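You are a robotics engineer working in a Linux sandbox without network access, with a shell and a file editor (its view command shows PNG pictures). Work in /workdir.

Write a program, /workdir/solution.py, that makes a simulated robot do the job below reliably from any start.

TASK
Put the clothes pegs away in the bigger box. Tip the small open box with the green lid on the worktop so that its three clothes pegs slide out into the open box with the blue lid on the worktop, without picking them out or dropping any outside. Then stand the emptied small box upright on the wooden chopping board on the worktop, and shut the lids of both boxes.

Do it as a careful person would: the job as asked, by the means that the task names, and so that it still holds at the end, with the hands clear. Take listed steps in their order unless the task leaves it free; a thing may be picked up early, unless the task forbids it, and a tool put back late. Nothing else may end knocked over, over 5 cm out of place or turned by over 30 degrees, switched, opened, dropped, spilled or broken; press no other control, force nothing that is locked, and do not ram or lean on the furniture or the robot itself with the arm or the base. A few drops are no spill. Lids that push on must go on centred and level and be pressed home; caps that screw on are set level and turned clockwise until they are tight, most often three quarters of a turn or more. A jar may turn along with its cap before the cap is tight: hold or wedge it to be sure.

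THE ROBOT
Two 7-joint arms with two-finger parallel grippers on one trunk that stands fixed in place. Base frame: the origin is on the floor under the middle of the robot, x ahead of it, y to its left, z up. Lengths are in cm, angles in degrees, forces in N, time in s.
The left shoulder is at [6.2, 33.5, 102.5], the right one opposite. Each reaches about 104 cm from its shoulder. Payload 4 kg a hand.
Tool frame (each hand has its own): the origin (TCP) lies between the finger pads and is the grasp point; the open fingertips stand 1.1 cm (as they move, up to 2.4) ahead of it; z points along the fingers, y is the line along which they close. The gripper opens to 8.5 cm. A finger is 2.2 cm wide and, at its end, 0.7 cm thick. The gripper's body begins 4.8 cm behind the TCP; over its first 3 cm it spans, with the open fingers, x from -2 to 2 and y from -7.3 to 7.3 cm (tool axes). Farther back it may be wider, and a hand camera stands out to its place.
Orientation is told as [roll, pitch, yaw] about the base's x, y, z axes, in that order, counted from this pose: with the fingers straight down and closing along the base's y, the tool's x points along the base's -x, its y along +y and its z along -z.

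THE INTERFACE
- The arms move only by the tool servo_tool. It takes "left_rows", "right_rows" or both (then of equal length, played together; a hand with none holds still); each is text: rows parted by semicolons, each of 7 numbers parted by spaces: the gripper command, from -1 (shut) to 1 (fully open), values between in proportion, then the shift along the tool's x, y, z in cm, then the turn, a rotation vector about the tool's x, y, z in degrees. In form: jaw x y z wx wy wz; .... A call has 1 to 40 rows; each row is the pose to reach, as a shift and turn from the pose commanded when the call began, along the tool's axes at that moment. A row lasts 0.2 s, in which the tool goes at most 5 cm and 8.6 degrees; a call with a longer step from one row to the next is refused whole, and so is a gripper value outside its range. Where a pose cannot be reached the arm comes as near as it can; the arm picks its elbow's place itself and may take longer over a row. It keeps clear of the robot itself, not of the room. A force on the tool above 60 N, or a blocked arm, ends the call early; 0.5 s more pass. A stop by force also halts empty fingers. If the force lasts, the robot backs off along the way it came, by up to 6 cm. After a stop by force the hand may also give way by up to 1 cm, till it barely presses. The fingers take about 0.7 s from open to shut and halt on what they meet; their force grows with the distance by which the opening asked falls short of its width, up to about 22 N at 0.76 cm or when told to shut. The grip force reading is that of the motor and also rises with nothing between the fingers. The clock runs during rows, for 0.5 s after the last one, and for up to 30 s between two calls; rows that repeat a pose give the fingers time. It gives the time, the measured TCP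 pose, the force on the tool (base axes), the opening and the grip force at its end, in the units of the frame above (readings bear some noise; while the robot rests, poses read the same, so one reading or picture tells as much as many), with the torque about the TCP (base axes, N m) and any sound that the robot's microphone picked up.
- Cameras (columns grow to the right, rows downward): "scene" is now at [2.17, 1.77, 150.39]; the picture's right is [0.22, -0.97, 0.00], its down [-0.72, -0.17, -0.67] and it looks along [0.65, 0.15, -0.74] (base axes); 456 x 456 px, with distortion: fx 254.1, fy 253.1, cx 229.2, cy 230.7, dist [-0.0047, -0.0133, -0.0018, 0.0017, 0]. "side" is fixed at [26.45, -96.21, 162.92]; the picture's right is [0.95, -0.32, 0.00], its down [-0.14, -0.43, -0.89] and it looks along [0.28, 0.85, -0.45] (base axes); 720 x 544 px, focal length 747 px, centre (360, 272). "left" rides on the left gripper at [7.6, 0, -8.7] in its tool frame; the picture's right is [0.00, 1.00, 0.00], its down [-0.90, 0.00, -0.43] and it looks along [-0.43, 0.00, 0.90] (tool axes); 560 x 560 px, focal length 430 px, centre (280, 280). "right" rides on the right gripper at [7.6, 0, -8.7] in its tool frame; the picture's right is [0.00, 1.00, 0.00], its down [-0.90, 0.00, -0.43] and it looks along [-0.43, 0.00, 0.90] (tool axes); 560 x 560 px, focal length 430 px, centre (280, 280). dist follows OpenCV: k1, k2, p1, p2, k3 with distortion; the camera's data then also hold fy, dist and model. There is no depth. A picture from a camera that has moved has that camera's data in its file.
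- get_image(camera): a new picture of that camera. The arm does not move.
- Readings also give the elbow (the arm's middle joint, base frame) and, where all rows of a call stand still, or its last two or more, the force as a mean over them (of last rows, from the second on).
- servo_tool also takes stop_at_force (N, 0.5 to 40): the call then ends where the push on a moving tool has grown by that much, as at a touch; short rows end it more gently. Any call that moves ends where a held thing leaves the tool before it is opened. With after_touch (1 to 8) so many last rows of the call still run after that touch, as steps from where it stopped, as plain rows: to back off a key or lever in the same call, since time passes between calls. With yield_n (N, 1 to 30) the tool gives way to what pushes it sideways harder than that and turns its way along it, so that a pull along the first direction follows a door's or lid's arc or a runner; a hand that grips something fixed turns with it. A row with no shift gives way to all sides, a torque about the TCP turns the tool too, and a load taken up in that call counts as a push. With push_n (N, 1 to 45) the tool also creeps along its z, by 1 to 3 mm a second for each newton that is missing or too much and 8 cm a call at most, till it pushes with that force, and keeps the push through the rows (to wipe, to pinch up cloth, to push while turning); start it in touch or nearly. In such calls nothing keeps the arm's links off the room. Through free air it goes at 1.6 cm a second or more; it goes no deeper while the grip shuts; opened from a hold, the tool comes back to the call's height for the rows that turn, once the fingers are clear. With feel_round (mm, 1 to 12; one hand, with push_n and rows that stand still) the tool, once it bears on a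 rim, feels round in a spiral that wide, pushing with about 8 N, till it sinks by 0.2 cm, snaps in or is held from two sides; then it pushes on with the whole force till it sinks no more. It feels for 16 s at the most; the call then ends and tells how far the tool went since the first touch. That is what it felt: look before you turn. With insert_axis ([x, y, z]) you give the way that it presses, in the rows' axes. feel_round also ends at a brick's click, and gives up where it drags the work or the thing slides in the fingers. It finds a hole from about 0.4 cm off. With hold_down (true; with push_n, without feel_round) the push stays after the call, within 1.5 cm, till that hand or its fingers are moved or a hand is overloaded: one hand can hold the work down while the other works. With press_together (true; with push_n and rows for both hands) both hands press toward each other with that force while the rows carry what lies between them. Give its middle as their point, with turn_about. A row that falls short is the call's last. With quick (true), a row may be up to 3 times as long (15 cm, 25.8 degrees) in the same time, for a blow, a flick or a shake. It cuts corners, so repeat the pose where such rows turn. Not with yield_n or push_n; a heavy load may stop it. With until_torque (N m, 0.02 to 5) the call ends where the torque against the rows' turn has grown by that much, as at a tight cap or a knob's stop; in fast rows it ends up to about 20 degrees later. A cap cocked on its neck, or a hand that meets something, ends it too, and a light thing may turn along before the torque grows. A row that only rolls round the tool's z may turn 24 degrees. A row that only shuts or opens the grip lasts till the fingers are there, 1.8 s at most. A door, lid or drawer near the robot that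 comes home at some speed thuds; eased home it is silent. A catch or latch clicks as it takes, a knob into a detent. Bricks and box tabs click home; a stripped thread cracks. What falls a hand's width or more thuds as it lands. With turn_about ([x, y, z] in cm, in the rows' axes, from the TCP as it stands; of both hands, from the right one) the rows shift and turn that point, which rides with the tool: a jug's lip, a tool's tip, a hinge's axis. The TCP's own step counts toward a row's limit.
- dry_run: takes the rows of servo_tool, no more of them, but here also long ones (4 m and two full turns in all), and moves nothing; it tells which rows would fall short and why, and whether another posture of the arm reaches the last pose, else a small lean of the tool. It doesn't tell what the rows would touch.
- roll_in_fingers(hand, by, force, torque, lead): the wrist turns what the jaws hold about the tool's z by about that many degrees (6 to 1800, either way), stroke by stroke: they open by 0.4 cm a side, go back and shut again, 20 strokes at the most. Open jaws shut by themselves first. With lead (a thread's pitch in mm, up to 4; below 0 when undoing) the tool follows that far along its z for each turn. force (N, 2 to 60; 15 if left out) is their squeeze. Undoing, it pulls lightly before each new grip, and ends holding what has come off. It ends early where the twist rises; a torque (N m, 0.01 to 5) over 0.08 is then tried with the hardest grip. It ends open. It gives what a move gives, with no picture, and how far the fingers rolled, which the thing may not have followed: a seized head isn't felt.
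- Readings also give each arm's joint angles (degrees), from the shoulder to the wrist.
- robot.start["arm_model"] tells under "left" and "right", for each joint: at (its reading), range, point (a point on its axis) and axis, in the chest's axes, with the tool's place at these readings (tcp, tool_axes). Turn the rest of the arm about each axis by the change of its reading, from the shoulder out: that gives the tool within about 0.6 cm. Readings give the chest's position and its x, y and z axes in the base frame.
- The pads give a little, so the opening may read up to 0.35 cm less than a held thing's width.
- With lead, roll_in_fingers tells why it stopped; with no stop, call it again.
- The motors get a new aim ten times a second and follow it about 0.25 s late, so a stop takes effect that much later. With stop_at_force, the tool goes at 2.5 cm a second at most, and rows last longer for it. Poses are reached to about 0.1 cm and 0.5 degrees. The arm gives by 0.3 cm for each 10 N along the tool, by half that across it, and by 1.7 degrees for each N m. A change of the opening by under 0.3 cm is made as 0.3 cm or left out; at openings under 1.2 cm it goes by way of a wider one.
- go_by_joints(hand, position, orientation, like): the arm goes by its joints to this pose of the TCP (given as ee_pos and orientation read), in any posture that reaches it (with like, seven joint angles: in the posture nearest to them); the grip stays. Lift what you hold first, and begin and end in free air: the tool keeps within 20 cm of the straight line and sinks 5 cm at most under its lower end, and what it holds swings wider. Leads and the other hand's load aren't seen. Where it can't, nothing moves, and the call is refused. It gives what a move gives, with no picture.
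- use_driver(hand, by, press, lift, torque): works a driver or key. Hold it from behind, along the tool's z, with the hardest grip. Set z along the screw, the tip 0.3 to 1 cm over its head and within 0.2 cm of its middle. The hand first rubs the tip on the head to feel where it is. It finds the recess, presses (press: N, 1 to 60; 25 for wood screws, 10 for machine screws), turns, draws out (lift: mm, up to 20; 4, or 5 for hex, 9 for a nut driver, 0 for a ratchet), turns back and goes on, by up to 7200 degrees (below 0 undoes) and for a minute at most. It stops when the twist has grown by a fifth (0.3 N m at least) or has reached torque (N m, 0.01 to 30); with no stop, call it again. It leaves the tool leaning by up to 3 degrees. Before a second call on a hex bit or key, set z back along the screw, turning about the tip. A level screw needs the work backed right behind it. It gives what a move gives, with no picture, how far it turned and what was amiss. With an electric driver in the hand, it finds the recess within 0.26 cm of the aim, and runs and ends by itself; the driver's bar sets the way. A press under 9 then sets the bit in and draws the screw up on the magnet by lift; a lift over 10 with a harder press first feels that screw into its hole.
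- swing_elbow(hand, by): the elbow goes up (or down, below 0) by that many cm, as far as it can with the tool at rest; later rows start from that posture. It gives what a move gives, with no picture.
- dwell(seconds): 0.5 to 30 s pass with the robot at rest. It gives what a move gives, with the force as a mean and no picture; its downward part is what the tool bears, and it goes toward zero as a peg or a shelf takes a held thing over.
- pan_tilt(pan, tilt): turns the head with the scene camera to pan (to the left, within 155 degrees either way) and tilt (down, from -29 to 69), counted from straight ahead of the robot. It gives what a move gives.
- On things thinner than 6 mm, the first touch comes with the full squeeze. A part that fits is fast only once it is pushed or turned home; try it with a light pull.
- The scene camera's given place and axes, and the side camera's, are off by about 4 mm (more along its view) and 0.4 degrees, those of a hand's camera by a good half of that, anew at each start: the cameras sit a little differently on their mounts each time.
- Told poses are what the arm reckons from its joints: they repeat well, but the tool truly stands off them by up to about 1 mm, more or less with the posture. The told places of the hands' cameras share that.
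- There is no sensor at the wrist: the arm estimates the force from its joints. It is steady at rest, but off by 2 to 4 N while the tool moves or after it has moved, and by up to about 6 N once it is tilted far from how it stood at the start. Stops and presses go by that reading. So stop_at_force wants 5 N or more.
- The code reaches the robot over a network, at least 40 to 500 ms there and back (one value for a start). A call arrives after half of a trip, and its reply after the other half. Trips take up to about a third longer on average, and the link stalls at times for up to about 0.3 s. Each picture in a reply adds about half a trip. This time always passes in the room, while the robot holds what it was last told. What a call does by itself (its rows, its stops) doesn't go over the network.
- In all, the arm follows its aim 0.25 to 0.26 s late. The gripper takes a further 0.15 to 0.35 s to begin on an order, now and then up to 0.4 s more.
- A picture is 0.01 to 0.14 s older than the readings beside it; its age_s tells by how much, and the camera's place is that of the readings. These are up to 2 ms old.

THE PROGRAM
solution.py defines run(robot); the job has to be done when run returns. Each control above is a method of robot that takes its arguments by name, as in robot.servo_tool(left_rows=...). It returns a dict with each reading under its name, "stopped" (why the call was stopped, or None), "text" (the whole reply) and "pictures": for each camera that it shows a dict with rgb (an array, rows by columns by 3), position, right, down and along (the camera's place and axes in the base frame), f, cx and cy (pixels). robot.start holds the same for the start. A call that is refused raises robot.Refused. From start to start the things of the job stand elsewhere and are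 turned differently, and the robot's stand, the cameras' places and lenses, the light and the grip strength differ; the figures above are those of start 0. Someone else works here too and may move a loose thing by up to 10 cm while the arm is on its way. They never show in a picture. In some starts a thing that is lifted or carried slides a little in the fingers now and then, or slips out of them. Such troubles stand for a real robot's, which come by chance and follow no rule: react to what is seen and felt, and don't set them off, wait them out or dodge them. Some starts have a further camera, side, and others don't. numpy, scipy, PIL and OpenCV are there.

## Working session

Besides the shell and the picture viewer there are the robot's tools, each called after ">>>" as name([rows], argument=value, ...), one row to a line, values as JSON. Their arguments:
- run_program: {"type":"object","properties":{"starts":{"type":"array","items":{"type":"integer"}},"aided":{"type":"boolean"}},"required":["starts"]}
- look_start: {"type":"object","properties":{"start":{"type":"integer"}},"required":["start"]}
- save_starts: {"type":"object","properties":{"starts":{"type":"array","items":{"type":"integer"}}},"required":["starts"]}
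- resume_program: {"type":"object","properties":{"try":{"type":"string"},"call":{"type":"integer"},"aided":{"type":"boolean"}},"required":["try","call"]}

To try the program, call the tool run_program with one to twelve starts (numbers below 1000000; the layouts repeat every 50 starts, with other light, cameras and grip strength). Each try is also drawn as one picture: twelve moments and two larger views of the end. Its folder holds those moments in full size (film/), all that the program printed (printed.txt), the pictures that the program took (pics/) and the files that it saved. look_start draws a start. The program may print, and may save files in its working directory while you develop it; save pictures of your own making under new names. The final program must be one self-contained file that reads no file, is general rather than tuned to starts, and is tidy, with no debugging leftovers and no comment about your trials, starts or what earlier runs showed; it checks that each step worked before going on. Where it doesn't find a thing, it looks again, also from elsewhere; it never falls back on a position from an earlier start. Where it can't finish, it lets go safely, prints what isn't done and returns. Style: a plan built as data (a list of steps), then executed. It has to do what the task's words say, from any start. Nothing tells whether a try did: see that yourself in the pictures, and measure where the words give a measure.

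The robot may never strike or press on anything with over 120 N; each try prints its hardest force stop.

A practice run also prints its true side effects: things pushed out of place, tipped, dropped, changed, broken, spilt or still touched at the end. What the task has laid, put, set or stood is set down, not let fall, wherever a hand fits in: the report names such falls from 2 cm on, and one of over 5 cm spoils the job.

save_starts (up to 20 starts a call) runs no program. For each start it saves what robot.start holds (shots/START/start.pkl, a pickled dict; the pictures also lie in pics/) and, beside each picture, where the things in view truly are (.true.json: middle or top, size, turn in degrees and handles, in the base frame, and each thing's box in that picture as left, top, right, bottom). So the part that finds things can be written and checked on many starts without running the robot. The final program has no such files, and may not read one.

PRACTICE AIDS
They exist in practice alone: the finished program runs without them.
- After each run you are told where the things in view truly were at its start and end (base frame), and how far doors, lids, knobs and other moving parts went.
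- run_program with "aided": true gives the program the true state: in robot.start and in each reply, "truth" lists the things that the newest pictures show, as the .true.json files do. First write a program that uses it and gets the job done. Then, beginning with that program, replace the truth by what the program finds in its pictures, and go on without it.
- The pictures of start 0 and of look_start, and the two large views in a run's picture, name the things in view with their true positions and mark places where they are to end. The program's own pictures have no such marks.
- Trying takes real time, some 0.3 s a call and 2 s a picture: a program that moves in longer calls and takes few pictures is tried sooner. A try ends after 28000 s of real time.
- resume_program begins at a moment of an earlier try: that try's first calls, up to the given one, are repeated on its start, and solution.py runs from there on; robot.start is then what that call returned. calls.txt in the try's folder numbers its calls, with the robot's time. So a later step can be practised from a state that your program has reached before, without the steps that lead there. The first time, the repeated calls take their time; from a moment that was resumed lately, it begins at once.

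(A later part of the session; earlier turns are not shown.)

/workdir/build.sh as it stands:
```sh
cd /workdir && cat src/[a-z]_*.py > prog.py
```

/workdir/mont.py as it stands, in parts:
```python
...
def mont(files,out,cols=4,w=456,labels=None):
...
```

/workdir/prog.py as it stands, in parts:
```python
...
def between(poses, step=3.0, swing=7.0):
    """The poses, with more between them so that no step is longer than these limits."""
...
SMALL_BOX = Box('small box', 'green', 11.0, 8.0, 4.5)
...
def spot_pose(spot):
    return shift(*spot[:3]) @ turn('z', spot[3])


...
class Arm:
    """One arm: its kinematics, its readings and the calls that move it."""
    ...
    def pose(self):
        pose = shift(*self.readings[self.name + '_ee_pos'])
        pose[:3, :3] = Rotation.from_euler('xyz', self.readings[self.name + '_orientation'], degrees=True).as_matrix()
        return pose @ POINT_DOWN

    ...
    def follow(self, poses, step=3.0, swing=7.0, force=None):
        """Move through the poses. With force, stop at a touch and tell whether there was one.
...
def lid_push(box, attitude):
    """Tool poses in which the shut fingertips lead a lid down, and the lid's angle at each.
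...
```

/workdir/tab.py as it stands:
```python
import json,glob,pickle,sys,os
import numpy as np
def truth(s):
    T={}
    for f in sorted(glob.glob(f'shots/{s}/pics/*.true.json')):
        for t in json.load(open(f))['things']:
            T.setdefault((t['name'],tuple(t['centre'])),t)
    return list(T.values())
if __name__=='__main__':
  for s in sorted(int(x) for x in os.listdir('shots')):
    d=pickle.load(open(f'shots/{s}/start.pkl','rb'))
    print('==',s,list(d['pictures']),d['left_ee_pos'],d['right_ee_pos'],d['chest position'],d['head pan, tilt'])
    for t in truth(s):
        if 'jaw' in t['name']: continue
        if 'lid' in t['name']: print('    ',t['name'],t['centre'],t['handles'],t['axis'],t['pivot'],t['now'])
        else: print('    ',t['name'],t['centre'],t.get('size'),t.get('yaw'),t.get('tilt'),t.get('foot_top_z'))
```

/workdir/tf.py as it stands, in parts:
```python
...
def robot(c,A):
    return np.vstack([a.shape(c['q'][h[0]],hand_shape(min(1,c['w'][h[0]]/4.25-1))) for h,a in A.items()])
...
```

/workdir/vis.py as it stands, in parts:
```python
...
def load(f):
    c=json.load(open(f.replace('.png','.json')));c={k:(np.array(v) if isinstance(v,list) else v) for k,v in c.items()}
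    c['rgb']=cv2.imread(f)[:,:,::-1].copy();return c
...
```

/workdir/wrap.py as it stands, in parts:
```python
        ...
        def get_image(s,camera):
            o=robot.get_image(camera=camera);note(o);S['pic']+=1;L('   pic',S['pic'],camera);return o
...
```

```bash
cd /workdir; sed -n '/STEP shut the small box/,/STEP shut the lunch/p' runs/025_start105/log.txt | cut -c1-260; sed -n '/STEP shut the small box/,/STEP shut the lunch/p' runs/025_start103/log.txt | cut -c1-260 | tail -22; ls runs/025_start105 runs/025_start105/film; cat runs/025_start105/printed.txt
```

```text
[ 84  177.4] STEP shut the small box
[ 85  181.3]    joints r [ 68.7  14.6 106.7] [  55.8   39.1   12.9   79.5 -102.2  -23.9   77.6] dq 2 
[ 86  184.1]    joints r [ 73.5  -1.4 109.2] [ 27.2  28.5   8.   90.1 -85.1  11.1  81.2] dq 2 
[ 87  186.7]    joints r [ 63.4 -16.3 110.6] [ -0.9  18.    4.9 101.3 -73.1  47.4  89.1] dq 1 
[ 88  189.4]    joints r [ 43.8 -24.5 113.3] [-27.1   7.3   3.8 112.  -59.4  83.9  95.3] dq 1 
[ 89  191.4]    joints r [ 42.  -38.  133.1] [-26.7  -8.3  24.4  91.2 -58.5  92.6  84. ] dq 1 
[ 90  194.9]    joints l [ 49.1  35.2 111. ] [-40.    1.5 -13.7 105.8 -39.4  59.7  35.9] dq 14 
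[ 91  197.1]    servo l 3 j-0.3 [ 49.1  35.2 111.1] err [-0.  0.  0.] F [ 3.2 -0.5  0.2] w 2.92 [-40.    1.5 -13.6 105.8 -39.4  59.7  35.9] dq 0  
[ 91  197.1]   way reach the green lid left c1.2 yaw -36 pitch 52 0.1s
[ 92  197.1]    pic 37 scene
[ 93  197.1]    pic 38 right
[ 94  197.1]    pic 39 left
[ 94  197.1]   locate True small [57.6 24.9 93.3] -0.4 lid 116.0 ERR [ 0.1 -0.1] -0.4 lid 1.0 tilt 0 0.3s
[ 95  199.7]    servo l 3 j-0.3 [ 51.7  33.5 107.1] err [0.  0.  0.1] F [2.1 1.1 0.6] w 2.92 [-36.6   6.3 -15.8 108.5 -40.9  50.9  36.9] dq 0  
[ 96  201.9]    servo l 7 j-0.3 [ 53.6  31.9 103.9] err [-0.1 -0.1 -0. ] F [ 1.6 -0.7  0.3] w 2.92 [-33.6  10.2 -17.5 110.7 -42.3  43.2  37.6] dq 0 {'stop_at_force': 10} 
[ 97  203.8]    servo l 3 j-1.0 [ 53.6  31.9 103.9] err [-0.  0.  0.] F [ 1.5 -0.6  0.6] w 0.56 [-33.5  10.2 -17.5 110.7 -42.2  43.2  37.5] dq 0  
[ 98  209.2]    servo l 23 j-1.0 [ 53.7  23.6 102. ] err [0.1 0.  0. ] F [ 2.8 -1.8 -2.3] w 0.56 [ 35.8  31.7 -12.1 101.2  65.9  81.2 -63.3] dq 1 {'stop_at_force': 20} 
[ 99  210.9]    servo l 3 j-0.6 [ 53.7  23.6 101.9] err [-0.  0. -0.] F [ 3.  -2.  -2.2] w 1.88 [ 35.8  31.6 -12.1 101.3  65.9  81.2 -63.4] dq 0  
[100  212.3]    servo l 4 j-0.6 [ 50.6  19.3 104.9] err [-0.1 -0.  -0. ] F [ 2.1 -1.2 -2.4] w 1.88 [ 41.3  30.3 -13.9  97.   61.7  88.6 -61.5] dq 0  
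[101  216.5]    joints l [ 45.3  22.6 109. ] [36.5 21.9 -7.3 85.7 38.4 94.8  2.1] dq 0 
[102  220.5]    joints l [ 40.9  20.1 114.9] [ 30.9  13.2  -1.8  74.9  15.3 100.5  65.5] dq 1 
[103  223.2]    joints l [ 39.5  26.7 118.1] [  3.9   2.4  13.1  83.2 -21.6  96.4  74.9] dq 2 
[104  225.9]    joints l [ 42.   38.  133.1] [-25.   -8.7  25.8  91.5 -58.2  92.   83.9] dq 1 
[105  225.9]    pic 40 scene
[106  225.9]    pic 41 right
[107  225.9]    pic 42 left
[107  225.9]   locate True small [57.7 24.9 93.3] -0.4 lid 36.3 ERR [ 0.1 -0.1] -0.4 lid 1.0 tilt 0 1.5s
[108  231.8]    joints l [ 56.1  28.8 112.3] [-11.7  17.1  -0.7  78.5 -27.   76.2  75.9] dq 1 
[109  233.5]    servo l 3 j-1.0 [ 56.1  28.8 112.3] err [-0.  0.  0.] F [ 1.9 -0.7  0.9] w 0.0 [-11.7  17.1  -0.6  78.6 -27.   76.2  76. ] dq 0  
[109  233.5]   way reach the green lid left c0.0 yaw -60 pitch 62 0.1s
[110  233.5]    pic 43 scene
[111  233.5]    pic 44 right
[112  233.5]    pic 45 left
[112  233.5]   locate True small [57.6 24.9 93.3] -0.3 lid 35.1 ERR [ 0.  -0.1] -0.3 lid -0.2 tilt 0 1.5s
[113  237.6]    servo l 5 j-1.0 [ 57.2  26.7 105.8] err [ 0.  0. -0.] F [1.9 0.9 1.3] w 0.0 [ -9.6  19.9  -2.   86.8 -27.9  64.9  77.8] dq 0  
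[114  241.1]    servo l 14 j-1.0 [ 57.1  23.3 101.6] err [-0.1 -0.   0. ] F [0.8 0.6 1.8] w 0.0 [ -6.4  21.3  -3.5  92.7 -28.6  56.2  77.1] dq 0 {'stop_at_force': 14} 
[115  243.6]    servo l 15 j-1.0 [ 57.2  23.2 101. ] err [0.  0.1 2.3] F [0.9 2.  1.7] w 0.0 [ -6.7  21.7  -4.   93.5 -29.   54.9  78.4] dq 3 {'stop_at_force': 9} stopped in row 9 (left hand): the force on the tool changed by as much as was asked; the c heard:
[116  244.8]    servo l 3 j-1.0 [ 56.5  24.5 107.6] err [ 0.   0.  -0.1] F [ 1.9 -0.1 -0.5] w 0.0 [ -7.8  17.9  -3.1  86.2 -26.8  65.8  74.1] dq 0  
[117  247.3]    joints l [ 42.   38.  133.1] [-28.   -8.5  23.4  91.7 -58.8  92.4  84.1] dq 2 
[118  247.3]    pic 46 scene
[119  247.3]    pic 47 right
[120  247.3]    pic 48 left
[120  247.3]   locate True small [52.7 23.8 93.3] -2.9 lid 0.2 ERR [ 0.2 -0. ] 0.1 lid 0.2 tilt 0 1.5s
[120  247.3] STEP shut the lunch box
[121  204.6]    joints r [ 42.1 -38.  133. ] [-24.8  -8.4  26.   91.6 -58.5  92.1  84.4] dq 1 
[122  204.6]    pic 46 scene
[123  204.6]    pic 47 right
[124  204.6]    pic 48 left
[124  204.6]   locate True small [43.3 40.  93.3] 61.4 lid 34.0 ERR [0.  0.1] -0.6 lid -0.2 tilt 0 1.5s
[125  210.3]    joints l [ 40.9  43.2 112.2] [-18.7   6.4  24.   92.9 -29.8  88.4 105.5] dq 1 
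[126  212.6]    servo l 3 j-1.0 [ 41.   43.1 112.1] err [ 0.  -0.1 -0.1] F [ 0.3  1.1 -1.6] w 0.0 [-18.6   6.4  23.9  93.  -29.8  88.3 105.4] dq 0  
[126  212.6]   way reach the green lid left c0.0 yaw -60 pitch 62 0.0s
[127  212.6]    pic 49 scene
[128  212.6]    pic 50 right
[129  212.6]    pic 51 left
[129  212.6]   locate True small [43.2 39.9 93.3] 61.4 lid 34.4 ERR [-0.1  0. ] -0.6 lid 0.2 tilt 0 1.4s
[130  216.5]    servo l 5 j-1.0 [ 42.   41.1 105.7] err [ 0. -0. -0.] F [ 0.2  2.2 -0.5] w 0.0 [-17.    8.2  22.  102.9 -31.6  76.7 108.4] dq 0  
[131  219.6]    servo l 12 j-1.0 [ 44.8  39.7 101.8] err [0.  0.1 0.1] F [-0.3  1.6  0.1] w 0.0 [-15.2  12.2  20.1 105.9 -34.8  68.8 109.2] dq 0 {'stop_at_force': 14} 
[132  222.5]    servo l 16 j-1.0 [ 44.9  39.6 100.5] err [-0.1  0.1  1.8] F [0.9 2.5 0. ] w 0.0 [-15.5  13.3  19.7 107.3 -35.7  67.1 110.9] dq 2 {'stop_at_force': 9} stopped in row 11 (left hand): the force on the tool changed by as much as was asked; the  hea
[133  223.7]    servo l 3 j-1.0 [ 44.1  40.8 107.2] err [-0.1 -0.1  0. ] F [ 0.4  1.7 -0.2] w 0.0 [-16.4   9.2  20.5  99.  -32.   77.7 104.9] dq 0  
[134  226.0]    joints l [ 42.   38.  133.1] [-23.5  -8.9  26.8  91.7 -57.9  91.4  83.6] dq 2 
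[135  226.0]    pic 52 scene
[136  226.0]    pic 53 right
[137  226.0]    pic 54 left
[137  226.0]   locate True small [43.2 33.1 93.3] 59.5 lid -3.0 ERR [0. 0.] 0.5 lid -3.0 tilt 0 1.4s
[137  226.0] STEP shut the lunch box
runs/025_start105:
calls.txt
film
film.png
log.txt
pics
printed.txt
solution.py

runs/025_start105/film:
00_0s.png
01_33s.png
02_49s.png
03_78s.png
04_87s.png
05_116s.png
06_164s.png
07_178s.png
08_209s.png
09_247s.png
10_259s.png
11_286s.png
The pegs are in the lunch box, the small box stands on the board and both lids are shut.
time 283.1 calls 141
```

```bash
cd /workdir; ls runs/025_start105/pics | tail -20; ls runs/025_start103/pics | tail -22; cat mont.py; sed -n 108,122p runs/025_start105/calls.txt | cut -c1-200
```

```text
142_left.json
142_left.png
146_scene.json
146_scene.png
147_right.json
147_right.png
148_left.json
148_left.png
156_scene.json
156_scene.png
157_right.json
157_right.png
158_left.json
158_left.png
159_scene.json
159_scene.png
160_right.json
160_right.png
161_left.json
161_left.png
163_right.json
163_right.png
164_left.json
164_left.png
170_scene.json
170_scene.png
171_right.json
171_right.png
172_left.json
172_left.png
181_scene.json
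181_scene.png
182_right.json
182_right.png
183_left.json
183_left.png
184_scene.json
184_scene.png
185_right.json
185_right.png
186_left.json
186_left.png
import sys,cv2,numpy as np,os
def mont(files,out,cols=4,w=456,labels=None):
    ims=[]
    for i,f in enumerate(files):
        im=cv2.imread(f) if isinstance(f,str) else f
        if im is None: im=np.zeros((w,w,3),np.uint8)
        im=cv2.resize(im,(w,int(im.shape[0]*w/im.shape[1])),interpolation=cv2.INTER_AREA if im.shape[1]>w else cv2.INTER_CUBIC)
        cv2.putText(im,labels[i] if labels else str(i),(4,16),0,0.5,(0,255,255),1)
        ims.append(im)
    h=max(i.shape[0] for i in ims)
    ims=[np.pad(i,((0,h-i.shape[0]),(0,0),(0,0))) for i in ims]
    while len(ims)%cols: ims.append(np.zeros_like(ims[0]))
    cv2.imwrite(out,np.vstack([np.hstack(ims[i:i+cols]) for i in range(0,len(ims),cols)]))
if __name__=='__main__':
    mont([f'shots/{s}/pics/000_scene.png' for s in range(12)],'mine/m1.png')
    mont([f'shots/{s}/pics/000_scene.png' for s in range(12,20)],'mine/m2.png',labels=[str(s) for s in range(12,20)])
108 231.8 s go_by_joints
109 233.5 s servo_tool
110 233.7 s get_image
111 233.9 s get_image
112 234.2 s get_image
113 237.6 s servo_tool
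114 241.1 s servo_tool
115 243.6 s servo_tool
116 244.8 s servo_tool
117 247.3 s go_by_joints
118 247.4 s get_image
119 247.7 s get_image
120 247.9 s get_image
121 249.6 s get_image
122 249.8 s get_image
```

```bash
cd /workdir; ls runs/025_start105/pics | grep png | tr '\n' ' ' | tail -c 900; echo; python3 -c "
import json,glob
for f in sorted(glob.glob('runs/025_start105/pics/*_left.json'))[-14:]:
    d=json.load(open(f)); print(f[-13:],d['position'],[k for k in d if k not in ('position','right','down','along','f','cx','cy')], d.get('time'))
"
```

```text
000_left.png 000_right.png 000_scene.png 000_side.png 009_scene.png 010_right.png 011_left.png 016_scene.png 017_right.png 018_left.png 029_scene.png 030_right.png 031_left.png 041_scene.png 042_right.png 043_left.png 045_scene.png 046_right.png 047_left.png 052_right.png 053_right.png 063_scene.png 064_right.png 065_left.png 066_right.png 071_right.png 072_scene.png 073_right.png 074_left.png 075_right.png 084_scene.png 085_right.png 086_left.png 087_right.png 093_scene.png 094_right.png 095_left.png 097_scene.png 098_right.png 099_left.png 108_scene.png 109_right.png 110_left.png 123_scene.png 124_right.png 125_left.png 128_scene.png 129_right.png 130_left.png 137_scene.png 138_right.png 139_left.png 140_scene.png 141_right.png 142_left.png 146_scene.png 147_right.png 148_left.png 156_scene.png 157_right.png 158_left.png 159_scene.png 160_right.png 161_left.png 
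047_left.json [38.77, 40.47, 143.83] ['age_s'] None
065_left.json [38.77, 40.47, 143.83] ['age_s'] None
074_left.json [38.77, 40.47, 143.83] ['age_s'] None
086_left.json [38.77, 40.47, 143.83] ['age_s'] None
095_left.json [38.77, 40.47, 143.83] ['age_s'] None
099_left.json [38.77, 40.47, 143.83] ['age_s'] None
110_left.json [51.27, 40.05, 121.29] ['age_s'] None
125_left.json [38.7, 40.47, 143.89] ['age_s'] None
130_left.json [57.35, 26.48, 123.57] ['age_s'] None
139_left.json [38.74, 40.53, 143.84] ['age_s'] None
142_left.json [38.75, 40.53, 143.84] ['age_s'] None
148_left.json [38.75, 40.53, 143.84] ['age_s'] None
158_left.json [38.75, 40.53, 143.84] ['age_s'] None
161_left.json [38.75, 40.53, 143.84] ['age_s'] None
```

```bash
cd /workdir; python3 -c "
from mont import mont
d='runs/025_start105/pics/'
e='runs/025_start103/pics/'
import glob
l=sorted(glob.glob(e+'*_left.png'))
print(l[-8:])
mont([d+'125_left.png',d+'130_left.png',d+'139_left.png','runs/025_start105/film/09_247s.png',l[-6],l[-5],l[-4],l[-1]],'mine/m.png',cols=4,w=440)
"
```

```text
['runs/025_start103/pics/126_left.png', 'runs/025_start103/pics/147_left.png', 'runs/025_start103/pics/152_left.png', 'runs/025_start103/pics/161_left.png', 'runs/025_start103/pics/164_left.png', 'runs/025_start103/pics/172_left.png', 'runs/025_start103/pics/183_left.png', 'runs/025_start103/pics/186_left.png']
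```

View /workdir/mine/m.png

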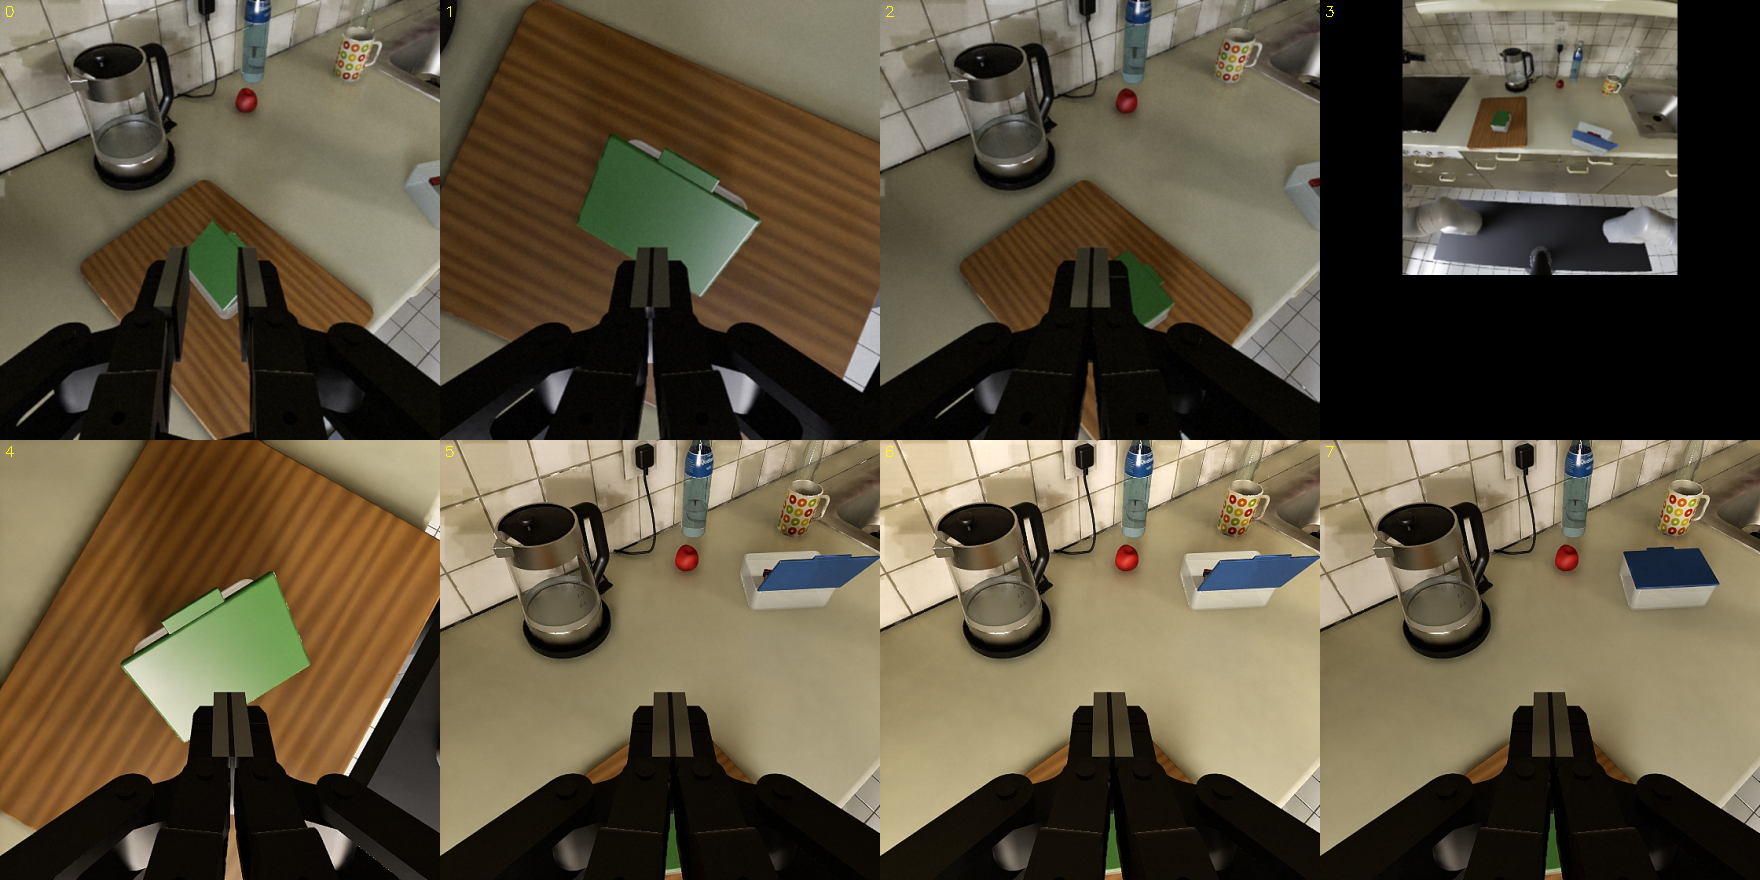

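```bash
cd /workdir; cat > solution.py <<'E'
def run(robot):
    for cam in ('scene','side'):
        try: o=robot.get_image(camera=cam)
        except Exception as e: print(e); continue
        for t in o.get('truth') or []:
            if 'snack' in t['name']: print(cam,t['name'],t.get('centre'),t.get('yaw'),t.get('now'))
E
```

```text
(no output)
```

>>> resume_program(try="025_start105", call=114, aided=true)

```text
start 105: the program ran to its end; ended at 242 s after 2 calls; force stops 0; side effects: none; picture: runs/026_start105/film.png
truly, at the start (base frame, cm): snack box middle [52.0, -5.0, 94.2], turned 0.0 degrees; lunch box middle [43.9, -23.1, 95.0], turned 67.0 degrees; clothes peg middle [52.0, -3.0, 92.9], turned 0.0 degrees; clothes peg middle [52.0, -5.0, 92.9], turned 0.0 degrees; clothes peg middle [52.0, -7.0, 92.9], turned 0.0 degrees; bamboo chopping board middle [57.2, 25.7, 92.6], turned 6.0 degrees; snack box lid middle [52.0, 0.9, 100.4], turned to 115.0 degrees (shut 0.0, open 115.0); lunch box lid middle [35.9, -19.7, 103.7], turned to 115.0 degrees (shut 0.0, open 115.0); clothes peg jaw middle [52.0, -3.0, 93.8], turned to -0.0 degrees (shut 0.0, open 13.0); clothes peg jaw middle [52.0, -7.0, 93.8], turned to -0.0 degrees (shut 0.0, open 13.0); clothes peg jaw middle [52.0, -5.0, 93.8], turned to -0.0 degrees (shut 0.0, open 13.0)
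truly, at the end (base frame, cm): snack box middle [52.5, 23.8, 95.5], turned -3.0 degrees; lunch box middle [43.9, -23.1, 95.0], turned 67.0 degrees; clothes peg middle [48.0, -26.1, 92.9], turned 66.0 degrees; clothes peg middle [44.9, -25.3, 92.9], turned 69.0 degrees; clothes peg middle [41.9, -24.3, 93.5], turned 72.0 degrees; bamboo chopping board middle [57.2, 25.7, 92.6], turned 6.0 degrees; snack box lid middle [52.5, 23.7, 98.7], turned to 7.4 degrees (shut 0.0, open 115.0); lunch box lid middle [35.9, -19.7, 103.7], turned to 115.0 degrees (shut 0.0, open 115.0); bowl cupboard drawer middle [59.9, 20.0, 79.2], slid to 0.0 (shut 0.0, open 41.0); glass kettle middle [93.1, 18.5, 103.9], turned -78.0 degrees; kettle base middle [92.5, 21.5, 92.9], turned -78.0 degrees; lid middle [92.7, 21.0, 113.8], turned to -0.0 degrees (shut 0.0, open 82.0); switch middle [94.7, 11.0, 95.4], turned to 0.0 degrees (shut 0.0, open 14.0); clothes peg jaw middle [44.1, -25.0, 92.9], turned to -0.0 degrees (shut 0.0, open 13.0); clothes peg jaw middle [47.2, -25.8, 92.9], turned to -0.0 degrees (shut 0.0, open 13.0); clothes peg jaw middle [41.9, -24.3, 92.6], turned to -0.0 degrees (shut 0.0, open 13.0)
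truly, parts that move: snack box lid turns from 0 (shut) to 115 (open) degrees: 115 at the start, 7.4 to 115 on the way, 7.4 at the end; lunch box lid turns from 0 (shut) to 115 (open) degrees: 115 at the start, 115 to 115 on the way, 115 at the end; clothes peg jaw turns from 0 (shut) to 13 (open) degrees: -0 at the start, -0 to -0 on the way, -0 at the end; clothes peg jaw turns from 0 (shut) to 13 (open) degrees: -0 at the start, -0 to -0 on the way, -0 at the end; clothes peg jaw turns from 0 (shut) to 13 (open) degrees: -0 at the start, -0 to -0 on the way, -0 at the end; food box cupboard drawer slides from 0 (shut) to 410 (open) mm: 0 at the start, 0 to 0 on the way, 0 at the end; bowl cupboard drawer slides from 0 (shut) to 410 (open) mm: 0 at the start, 0 to 0 on the way, 0 at the end; clothes peg jaw turns from 0 (shut) to 13 (open) degrees: -0 at the start, -0 to -0 on the way, -0 at the end
scene snack box [52.5, 23.8, 95.5] -3.0 None
scene snack box lid [52.5, 23.7, 98.7] None 7.4
side snack box [52.5, 23.8, 95.5] -3.0 None
side snack box lid [52.5, 23.7, 98.7] None 7.4
```

>>> resume_program(try="025_start105", call=113, aided=true)

```text
start 105: the program ran to its end; ended at 238 s after 2 calls; force stops 0; side effects: none; picture: runs/027_start105/film.png
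truly, at the start (base frame, cm): snack box middle [52.0, -5.0, 94.2], turned 0.0 degrees; lunch box middle [43.9, -23.1, 95.0], turned 67.0 degrees; clothes peg middle [52.0, -3.0, 92.9], turned 0.0 degrees; clothes peg middle [52.0, -5.0, 92.9], turned 0.0 degrees; clothes peg middle [52.0, -7.0, 92.9], turned 0.0 degrees; bamboo chopping board middle [57.2, 25.7, 92.6], turned 6.0 degrees; snack box lid middle [52.0, 0.9, 100.4], turned to 115.0 degrees (shut 0.0, open 115.0); lunch box lid middle [35.9, -19.7, 103.7], turned to 115.0 degrees (shut 0.0, open 115.0); clothes peg jaw middle [52.0, -3.0, 93.8], turned to -0.0 degrees (shut 0.0, open 13.0); clothes peg jaw middle [52.0, -7.0, 93.8], turned to -0.0 degrees (shut 0.0, open 13.0); clothes peg jaw middle [52.0, -5.0, 93.8], turned to -0.0 degrees (shut 0.0, open 13.0)
truly, at the end (base frame, cm): snack box middle [57.6, 25.0, 95.5], turned 0.0 degrees; lunch box middle [43.9, -23.1, 95.0], turned 67.0 degrees; clothes peg middle [48.0, -26.1, 92.9], turned 66.0 degrees; clothes peg middle [44.9, -25.3, 92.9], turned 69.0 degrees; clothes peg middle [41.9, -24.3, 93.5], turned 72.0 degrees; bamboo chopping board middle [57.2, 25.7, 92.6], turned 6.0 degrees; snack box lid middle [57.6, 25.7, 100.5], turned to 35.3 degrees (shut 0.0, open 115.0); lunch box lid middle [35.9, -19.7, 103.7], turned to 115.0 degrees (shut 0.0, open 115.0); bowl cupboard drawer middle [59.9, 20.0, 79.2], slid to 0.0 (shut 0.0, open 41.0); lid middle [92.7, 21.0, 113.8], turned to -0.0 degrees (shut 0.0, open 82.0); glass kettle middle [93.1, 18.5, 103.9], turned -78.0 degrees; kettle base middle [92.5, 21.5, 92.9], turned -78.0 degrees; switch middle [94.7, 11.0, 95.4], turned to 0.0 degrees (shut 0.0, open 14.0); clothes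 peg jaw middle [44.1, -25.0, 92.9], turned to -0.0 degrees (shut 0.0, open 13.0); clothes peg jaw middle [47.2, -25.8, 92.9], turned to -0.0 degrees (shut 0.0, open 13.0); clothes peg jaw middle [41.9, -24.3, 92.6], turned to -0.0 degrees (shut 0.0, open 13.0)
truly, parts that move: snack box lid turns from 0 (shut) to 115 (open) degrees: 115 at the start, 35.3 to 115 on the way, 35.3 at the end; lunch box lid turns from 0 (shut) to 115 (open) degrees: 115 at the start, 115 to 115 on the way, 115 at the end; clothes peg jaw turns from 0 (shut) to 13 (open) degrees: -0 at the start, -0 to -0 on the way, -0 at the end; clothes peg jaw turns from 0 (shut) to 13 (open) degrees: -0 at the start, -0 to -0 on the way, -0 at the end; clothes peg jaw turns from 0 (shut) to 13 (open) degrees: -0 at the start, -0 to -0 on the way, -0 at the end; food box cupboard drawer slides from 0 (shut) to 410 (open) mm: 0 at the start, 0 to 0 on the way, 0 at the end; bowl cupboard drawer slides from 0 (shut) to 410 (open) mm: 0 at the start, 0 to 0 on the way, 0 at the end; clothes peg jaw turns from 0 (shut) to 13 (open) degrees: -0 at the start, -0 to -0 on the way, -0 at the end
scene snack box [57.6, 25.0, 95.5] 0.0 None
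scene snack box lid [57.6, 25.7, 100.5] None 35.3
side snack box [57.6, 25.0, 95.5] 0.0 None
side snack box lid [57.6, 25.7, 100.5] None 35.3
```

```bash
cd /workdir; sh build.sh; cat prog.py > solution.py; cat >> solution.py <<'E'

def run(robot):
    import pickle
    rd=dict(robot.start)
    if 'arm_model' not in rd: rd['arm_model']=pickle.load(open('/workdir/shots/5/start.pkl','rb'))['arm_model']
    arm=Arm(robot,rd,'left')
    box=replace(SMALL_BOX,pose=spot_pose([57.6,24.9,93.3,-0.3]),lid=35.1)
    att=arm.pose.copy();att[:3,3]=0
    poses=lid_push(box,att)[0]
    rows=between([arm.pose,*poses[1:-1]],0.5,7)[1:]
    for i in range(0,len(rows),2):
        arm.follow(rows[i:i+2],step=0.5,force=14)
        o=robot.get_image(camera='side')
        t={t['name']:t for t in o['truth']}
        print(i,np.round(arm.pose[:3,3],1),t['snack box']['centre'],t['snack box']['yaw'],t['snack box']['tilt'],t['snack box lid']['now'],o['time'])
E
```

```text
(no output)
```

>>> resume_program(try="025_start105", call=113, aided=true)

```text
start 105: the program crashed; ended at 239 s after 2 calls; force stops 0; side effects: none; picture: runs/028_start105/film.png
truly, at the start (base frame, cm): snack box middle [52.0, -5.0, 94.2], turned 0.0 degrees; lunch box middle [43.9, -23.1, 95.0], turned 67.0 degrees; clothes peg middle [52.0, -3.0, 92.9], turned 0.0 degrees; clothes peg middle [52.0, -5.0, 92.9], turned 0.0 degrees; clothes peg middle [52.0, -7.0, 92.9], turned 0.0 degrees; bamboo chopping board middle [57.2, 25.7, 92.6], turned 6.0 degrees; snack box lid middle [52.0, 0.9, 100.4], turned to 115.0 degrees (shut 0.0, open 115.0); lunch box lid middle [35.9, -19.7, 103.7], turned to 115.0 degrees (shut 0.0, open 115.0); clothes peg jaw middle [52.0, -3.0, 93.8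], turned to -0.0 degrees (shut 0.0, open 13.0); clothes peg jaw middle [52.0, -7.0, 93.8], turned to -0.0 degrees (shut 0.0, open 13.0); clothes peg jaw middle [52.0, -5.0, 93.8], turned to -0.0 degrees (shut 0.0, open 13.0)
truly, at the end (base frame, cm): snack box middle [52.5, 23.9, 95.5], turned -3.0 degrees; lunch box middle [43.9, -23.1, 95.0], turned 67.0 degrees; clothes peg middle [48.0, -26.1, 92.9], turned 66.0 degrees; clothes peg middle [44.9, -25.3, 92.9], turned 69.0 degrees; clothes peg middle [41.9, -24.3, 93.5], turned 72.0 degrees; bamboo chopping board middle [57.2, 25.7, 92.6], turned 6.0 degrees; snack box lid middle [52.5, 24.6, 100.5], turned to 35.3 degrees (shut 0.0, open 115.0); lunch box lid middle [35.9, -19.7, 103.7], turned to 115.0 degrees (shut 0.0, open 115.0); bowl cupboard drawer middle [59.9, 20.0, 79.2], slid to 0.0 (shut 0.0, open 41.0); glass kettle middle [93.1, 18.5, 103.9], turned -78.0 degrees; lid middle [92.7, 21.0, 113.8], turned to -0.0 degrees (shut 0.0, open 82.0); kettle base middle [92.5, 21.5, 92.9], turned -78.0 degrees; switch middle [94.7, 11.0, 95.4], turned to 0.0 degrees (shut 0.0, open 14.0); clothes peg jaw middle [44.1, -25.0, 92.9], turned to -0.0 degrees (shut 0.0, open 13.0); clothes peg jaw middle [47.2, -25.8, 92.9], turned to -0.0 degrees (shut 0.0, open 13.0); clothes peg jaw middle [41.9, -24.3, 92.6], turned to -0.0 degrees (shut 0.0, open 13.0)
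truly, parts that move: snack box lid turns from 0 (shut) to 115 (open) degrees: 115 at the start, 35.3 to 115 on the way, 35.3 at the end; lunch box lid turns from 0 (shut) to 115 (open) degrees: 115 at the start, 115 to 115 on the way, 115 at the end; clothes peg jaw turns from 0 (shut) to 13 (open) degrees: -0 at the start, -0 to -0 on the way, -0 at the end; clothes peg jaw turns from 0 (shut) to 13 (open) degrees: -0 at the start, -0 to -0 on the way, -0 at the end; clothes peg jaw turns from 0 (shut) to 13 (open) degrees: -0 at the start, -0 to -0 on the way, -0 at the end; bowl cupboard drawer slides from 0 (shut) to 410 (open) mm: 0 at the start, 0 to 0 on the way, 0 at the end; lid turns from 0 (shut) to 82 (open) degrees: -0 at the start, -0 to -0 on the way, -0 at the end; switch turns from 0 (shut) to 14 (open) degrees: 0 at the start, 0 to 0 on the way, 0 at the end
Traceback (most recent call last):
  File "solution.py", line 1650, in run
    print(i,np.round(arm.pose[:3,3],1),t['snack box']['centre'],t['snack box']['yaw'],t['snack box']['tilt'],t['snack box lid']['now'],o['time'])
                                                                                                                                       ~^^^^^^^^
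KeyError: 'time'
```

```bash
cd /workdir; cat ed.py; cp -r src mine/src_before_closein; python3 - <<'E'
from ed import *
f='e_job.py'
import os
print(os.getcwd())
E
```

```text
def sub(f,a,b,n=1):
    f='/workdir/'+f
    t=open(f).read();assert t.count(a)>=1,(f,a);assert n==0 or t.count(a)==1,('many',f,a);open(f,'w').write(t.replace(a,b))
def cut(f,a,b,new):
    f='/workdir/'+f
    t=open(f).read();i=t.index(a);j=t.index(b,i) if b else len(t);open(f,'w').write(t[:i]+new+t[j:])
/workdir
```

```bash
cd /workdir; cat mock.py | head -150; cat mall.sh; cat summ.py
```

```text
import sys,pickle,time,prog
from prog import *
from tab import truth
np.set_printoptions(precision=1,suppress=True,linewidth=190)
class Ref(Exception):pass
class Mock:
    Refused=Ref
    def __init__(s,d):
        s.start=dict(d);s.st=dict(d);s.k={h:Arm(None,s.st,h) for h in HANDS};s.n=0;s.hops=0
    def put(s,h,q,pose):
        s.st[h+'_joint angles']=list(q);s.st[h+'_ee_pos']=list(pose[:3,3]);s.st[h+'_orientation']=list(Rotation.from_matrix((pose@POINT_DOWN)[:3,:3]).as_euler('xyz',degrees=True));s.st['stopped']=None;s.st[h+'_elbow']=list(s.k[h].chain(np.array(q))[1][3]);s.st['text']='';s.n+=1
        return dict(s.st)
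    def go_by_joints(s,hand,position,orientation,like):
        s.hops+=1;return s.put(hand,like,s.k[hand].chain(np.array(like))[0])
    def swing_elbow(s,hand,by): print('   mock: elbow',s.st[hand+'_elbow'][2]);return dict(s.st)
    def servo_tool(s,left_rows=None,right_rows=None,stop_at_force=None):
        h='left' if left_rows else 'right';a=s.k[h];p0=a.pose;q=a.joints;p=p0
        rows=[list(map(float,r.split())) for r in (left_rows or right_rows).split(';')]
        for r in rows:
            pp=p0@from_vectors(r[1:4],r[4:]);qq=a.solve(pp,q)
            if qq is None or a.slack(qq)<0: print('   mock: short',h,q);break
            q,p=qq,pp
        j=rows[-1][0];w=(j+1)*4.25
        if j==-1:
            if s.st[h+'_width']>8.4 and min(gap(s.job.room.small.pose@end_grip(sd),p)[0] for sd in (1,-1))<1: w=8.0
            elif 7<s.st[h+'_width']<8.4: w=8.0
            else: w=0.3
        s.st[h+'_width']=w
        o=s.put(h,q,p)
        if stop_at_force==9: o['stopped']='touch'
        return o
def play(d,S,L,B,E,verbose=True):
    log=[]
    class J(Job):
        def __init__(s,r): super().__init__(r);r.job=s
        def view(s,c,load=True): return None
        def see_pegs(s): s.pegs_seen=True
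        def locate(s,w,views=None,busy=None):
            if getattr(s.room,w) is None: setattr(s.room,w,{'small':replace(SMALL_BOX,pose=S),'lunch':replace(LUNCH_BOX,pose=L)}[w])
            return True
        def recheck(s,w,busy,views=None): return True
        def locate_board(s,v=None): s.room.board=B
        def find(s,w,v): return None
        def feel_grip(s,v=None): return replace(s.room.small,pose=s.holder.pose@inverse(s.grip))
        def go_to_start(s,ways,purpose,jaw=OPEN):
            t=time.time();h=s.robot.hops;arm,way=super().go_to_start(ways,purpose,jaw)
            z=way.poses[0][:3,2];log.append(f"{purpose.split()[0 if 'lid' not in purpose else -2]}:{arm.name[0]} c{way.cost:.1f} y{math.degrees(math.atan2(z[1],z[0])):.0f} p{-math.degrees(math.asin(max(-1,z[2]))):.0f} h{s.robot.hops-h}");return arm,way
        def carry(s,ways):
            way=super().carry(ways);purpose='' if way is None else 'lunch' if len(way.poses)>1 else 'board'
            if 'lunch' in purpose:
                lip=place(way.poses[5]@inverse(s.grip),LIP);sl=math.degrees(math.asin(abs((way.poses[5]@inverse(s.grip))[2,0])))
                log.append(f"POUR {way.detail} c{way.cost:.1f} z{lip[2]-92:.1f} s{sl:.0f}")
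            elif 'board' in purpose: log.append(f"put {way.cost:.1f}")
            else: log.append('NOCARRY')
            return way
    old=prog.Job;prog.Job=J;prog.peg_share=lambda v,b:0 if b.colour=='green' else 1;prog.find_board=lambda *a:B;prog.find_edge=lambda v:E
    out=[];prog.print=lambda *a:out.append(a[0])
    r=Mock(d);t=time.time()
    try: run(r)
    finally: prog.Job=old
    ok=out[-1].startswith('The pegs')
    return ok,f"{time.time()-t:.0f}s n{r.n} "+' | '.join(log)+('' if ok and len(out)==1 else '\n     '+'\n     '.join(dict.fromkeys(out)))
def layout(s):
    T={t['name']:t for t in truth(s)};P=lambda n:spot_pose([*T[n]['centre'][:2],92,T[n]['yaw']])
    return pickle.load(open(f'shots/{s}/start.pkl','rb')),P('snack box'),P('lunch box'),P('bamboo chopping board'),T['snack box']['centre'][0]-13.8
if __name__=='__main__':
    for s in map(int,sys.argv[1:]):
        ok,msg=play(*layout(s));print(s,msg,flush=True)
cd /workdir; sh build.sh
export OMP_NUM_THREADS=1 OPENBLAS_NUM_THREADS=1
python3 mock.py $(seq 0 2 39) > /tmp/m0.txt 2>&1 &
python3 mock.py $(seq 1 2 39) > /tmp/m1.txt 2>&1
wait
python3 - <<'P'
import re
t=open('/tmp/m0.txt').read()+open('/tmp/m1.txt').read()
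b=re.split(r'\n(?=\d)',t)
for x in sorted(b,key=lambda x:int(x.split()[0]) if x[0].isdigit() else 99): print(x.rstrip()[:420])
P
import sys,glob,re
import numpy as np
for d in sorted(glob.glob(f'/workdir/runs/{sys.argv[1]}*'),key=lambda d:int(d.split('start')[-1])):
    t=open(d+'/log.txt',errors='replace').read();o=[]
    errs=[];dq=0
    for l in t.split('\n'):
        b=re.sub(r' +',' ',l[13:]).strip();n=l[1:4].strip()
        if b.startswith('way'): o.append(re.sub(r'way (\w+) .*?(\w+ lid|rim|box|elsewhere) (\w)\w+ (c\S+) yaw (\S+) pitch (\S+).*',r'\1/\2:\3 \4 y\5 p\6',b))
        elif b.startswith('carry'): o.append(re.sub(r'carry .* (lunch box|board|down) (.*) \S+s$',r'\1 \2',b))
        elif b.startswith(('SETBACK','servo REF','joints REF')) or 'Error' in b: o.append(f'\n   !![{n}] '+b[:150]+'\n  ')
        elif b.startswith('peg share') and float(b.split()[-1])>0.003: o.append(b)
        elif b.startswith('ELBOW'): o.append(f'[{n}]ELBOW')
        elif b.startswith('locate False'): o.append(f'[{n}]MOVED')
        if 'heard' in b: o.append(f'[{n}]'+b.split('heard:')[1].strip())
        m=re.search(r'ERR \[ *(\S+) +(\S+) *\] (\S+) lid (\S+)',b)
        if m:
            e=[float(x) if x!='None' else 0 for x in m.groups()];errs.append(e)
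            if np.hypot(*e[:2])>0.8 or abs(e[2])>3 or abs(e[3])>4: o.append(f'\n   ??[{n}] '+b[:110]+'\n  ')
        m=re.match(r'grip \[(.*?)\] \[(.*?)\]',b)
        if m:
            p,r=(np.array(x.split(),float) for x in m.groups())
            if np.linalg.norm(p)>0.7 or np.linalg.norm(r)>3: o.append(f'[{n}]grip{p}{r}')
        if b.startswith('servo') and 'REF' not in b:
            F=np.array(re.search(r'F \[(.*?)\]',b).group(1).split(),float)
            if np.linalg.norm(F)>9: o.append(f'[{n}]F{np.linalg.norm(F):.0f}')
            m=re.search(r'dq (\S+)',b).group(1)
            if m=='None' or float(m)>10: o.append(f'[{n}]dq{m}')
    e=np.abs(errs).max(0) if errs else ''
    print(d.split('/')[-1],' | '.join(o),'maxerr',e)
```

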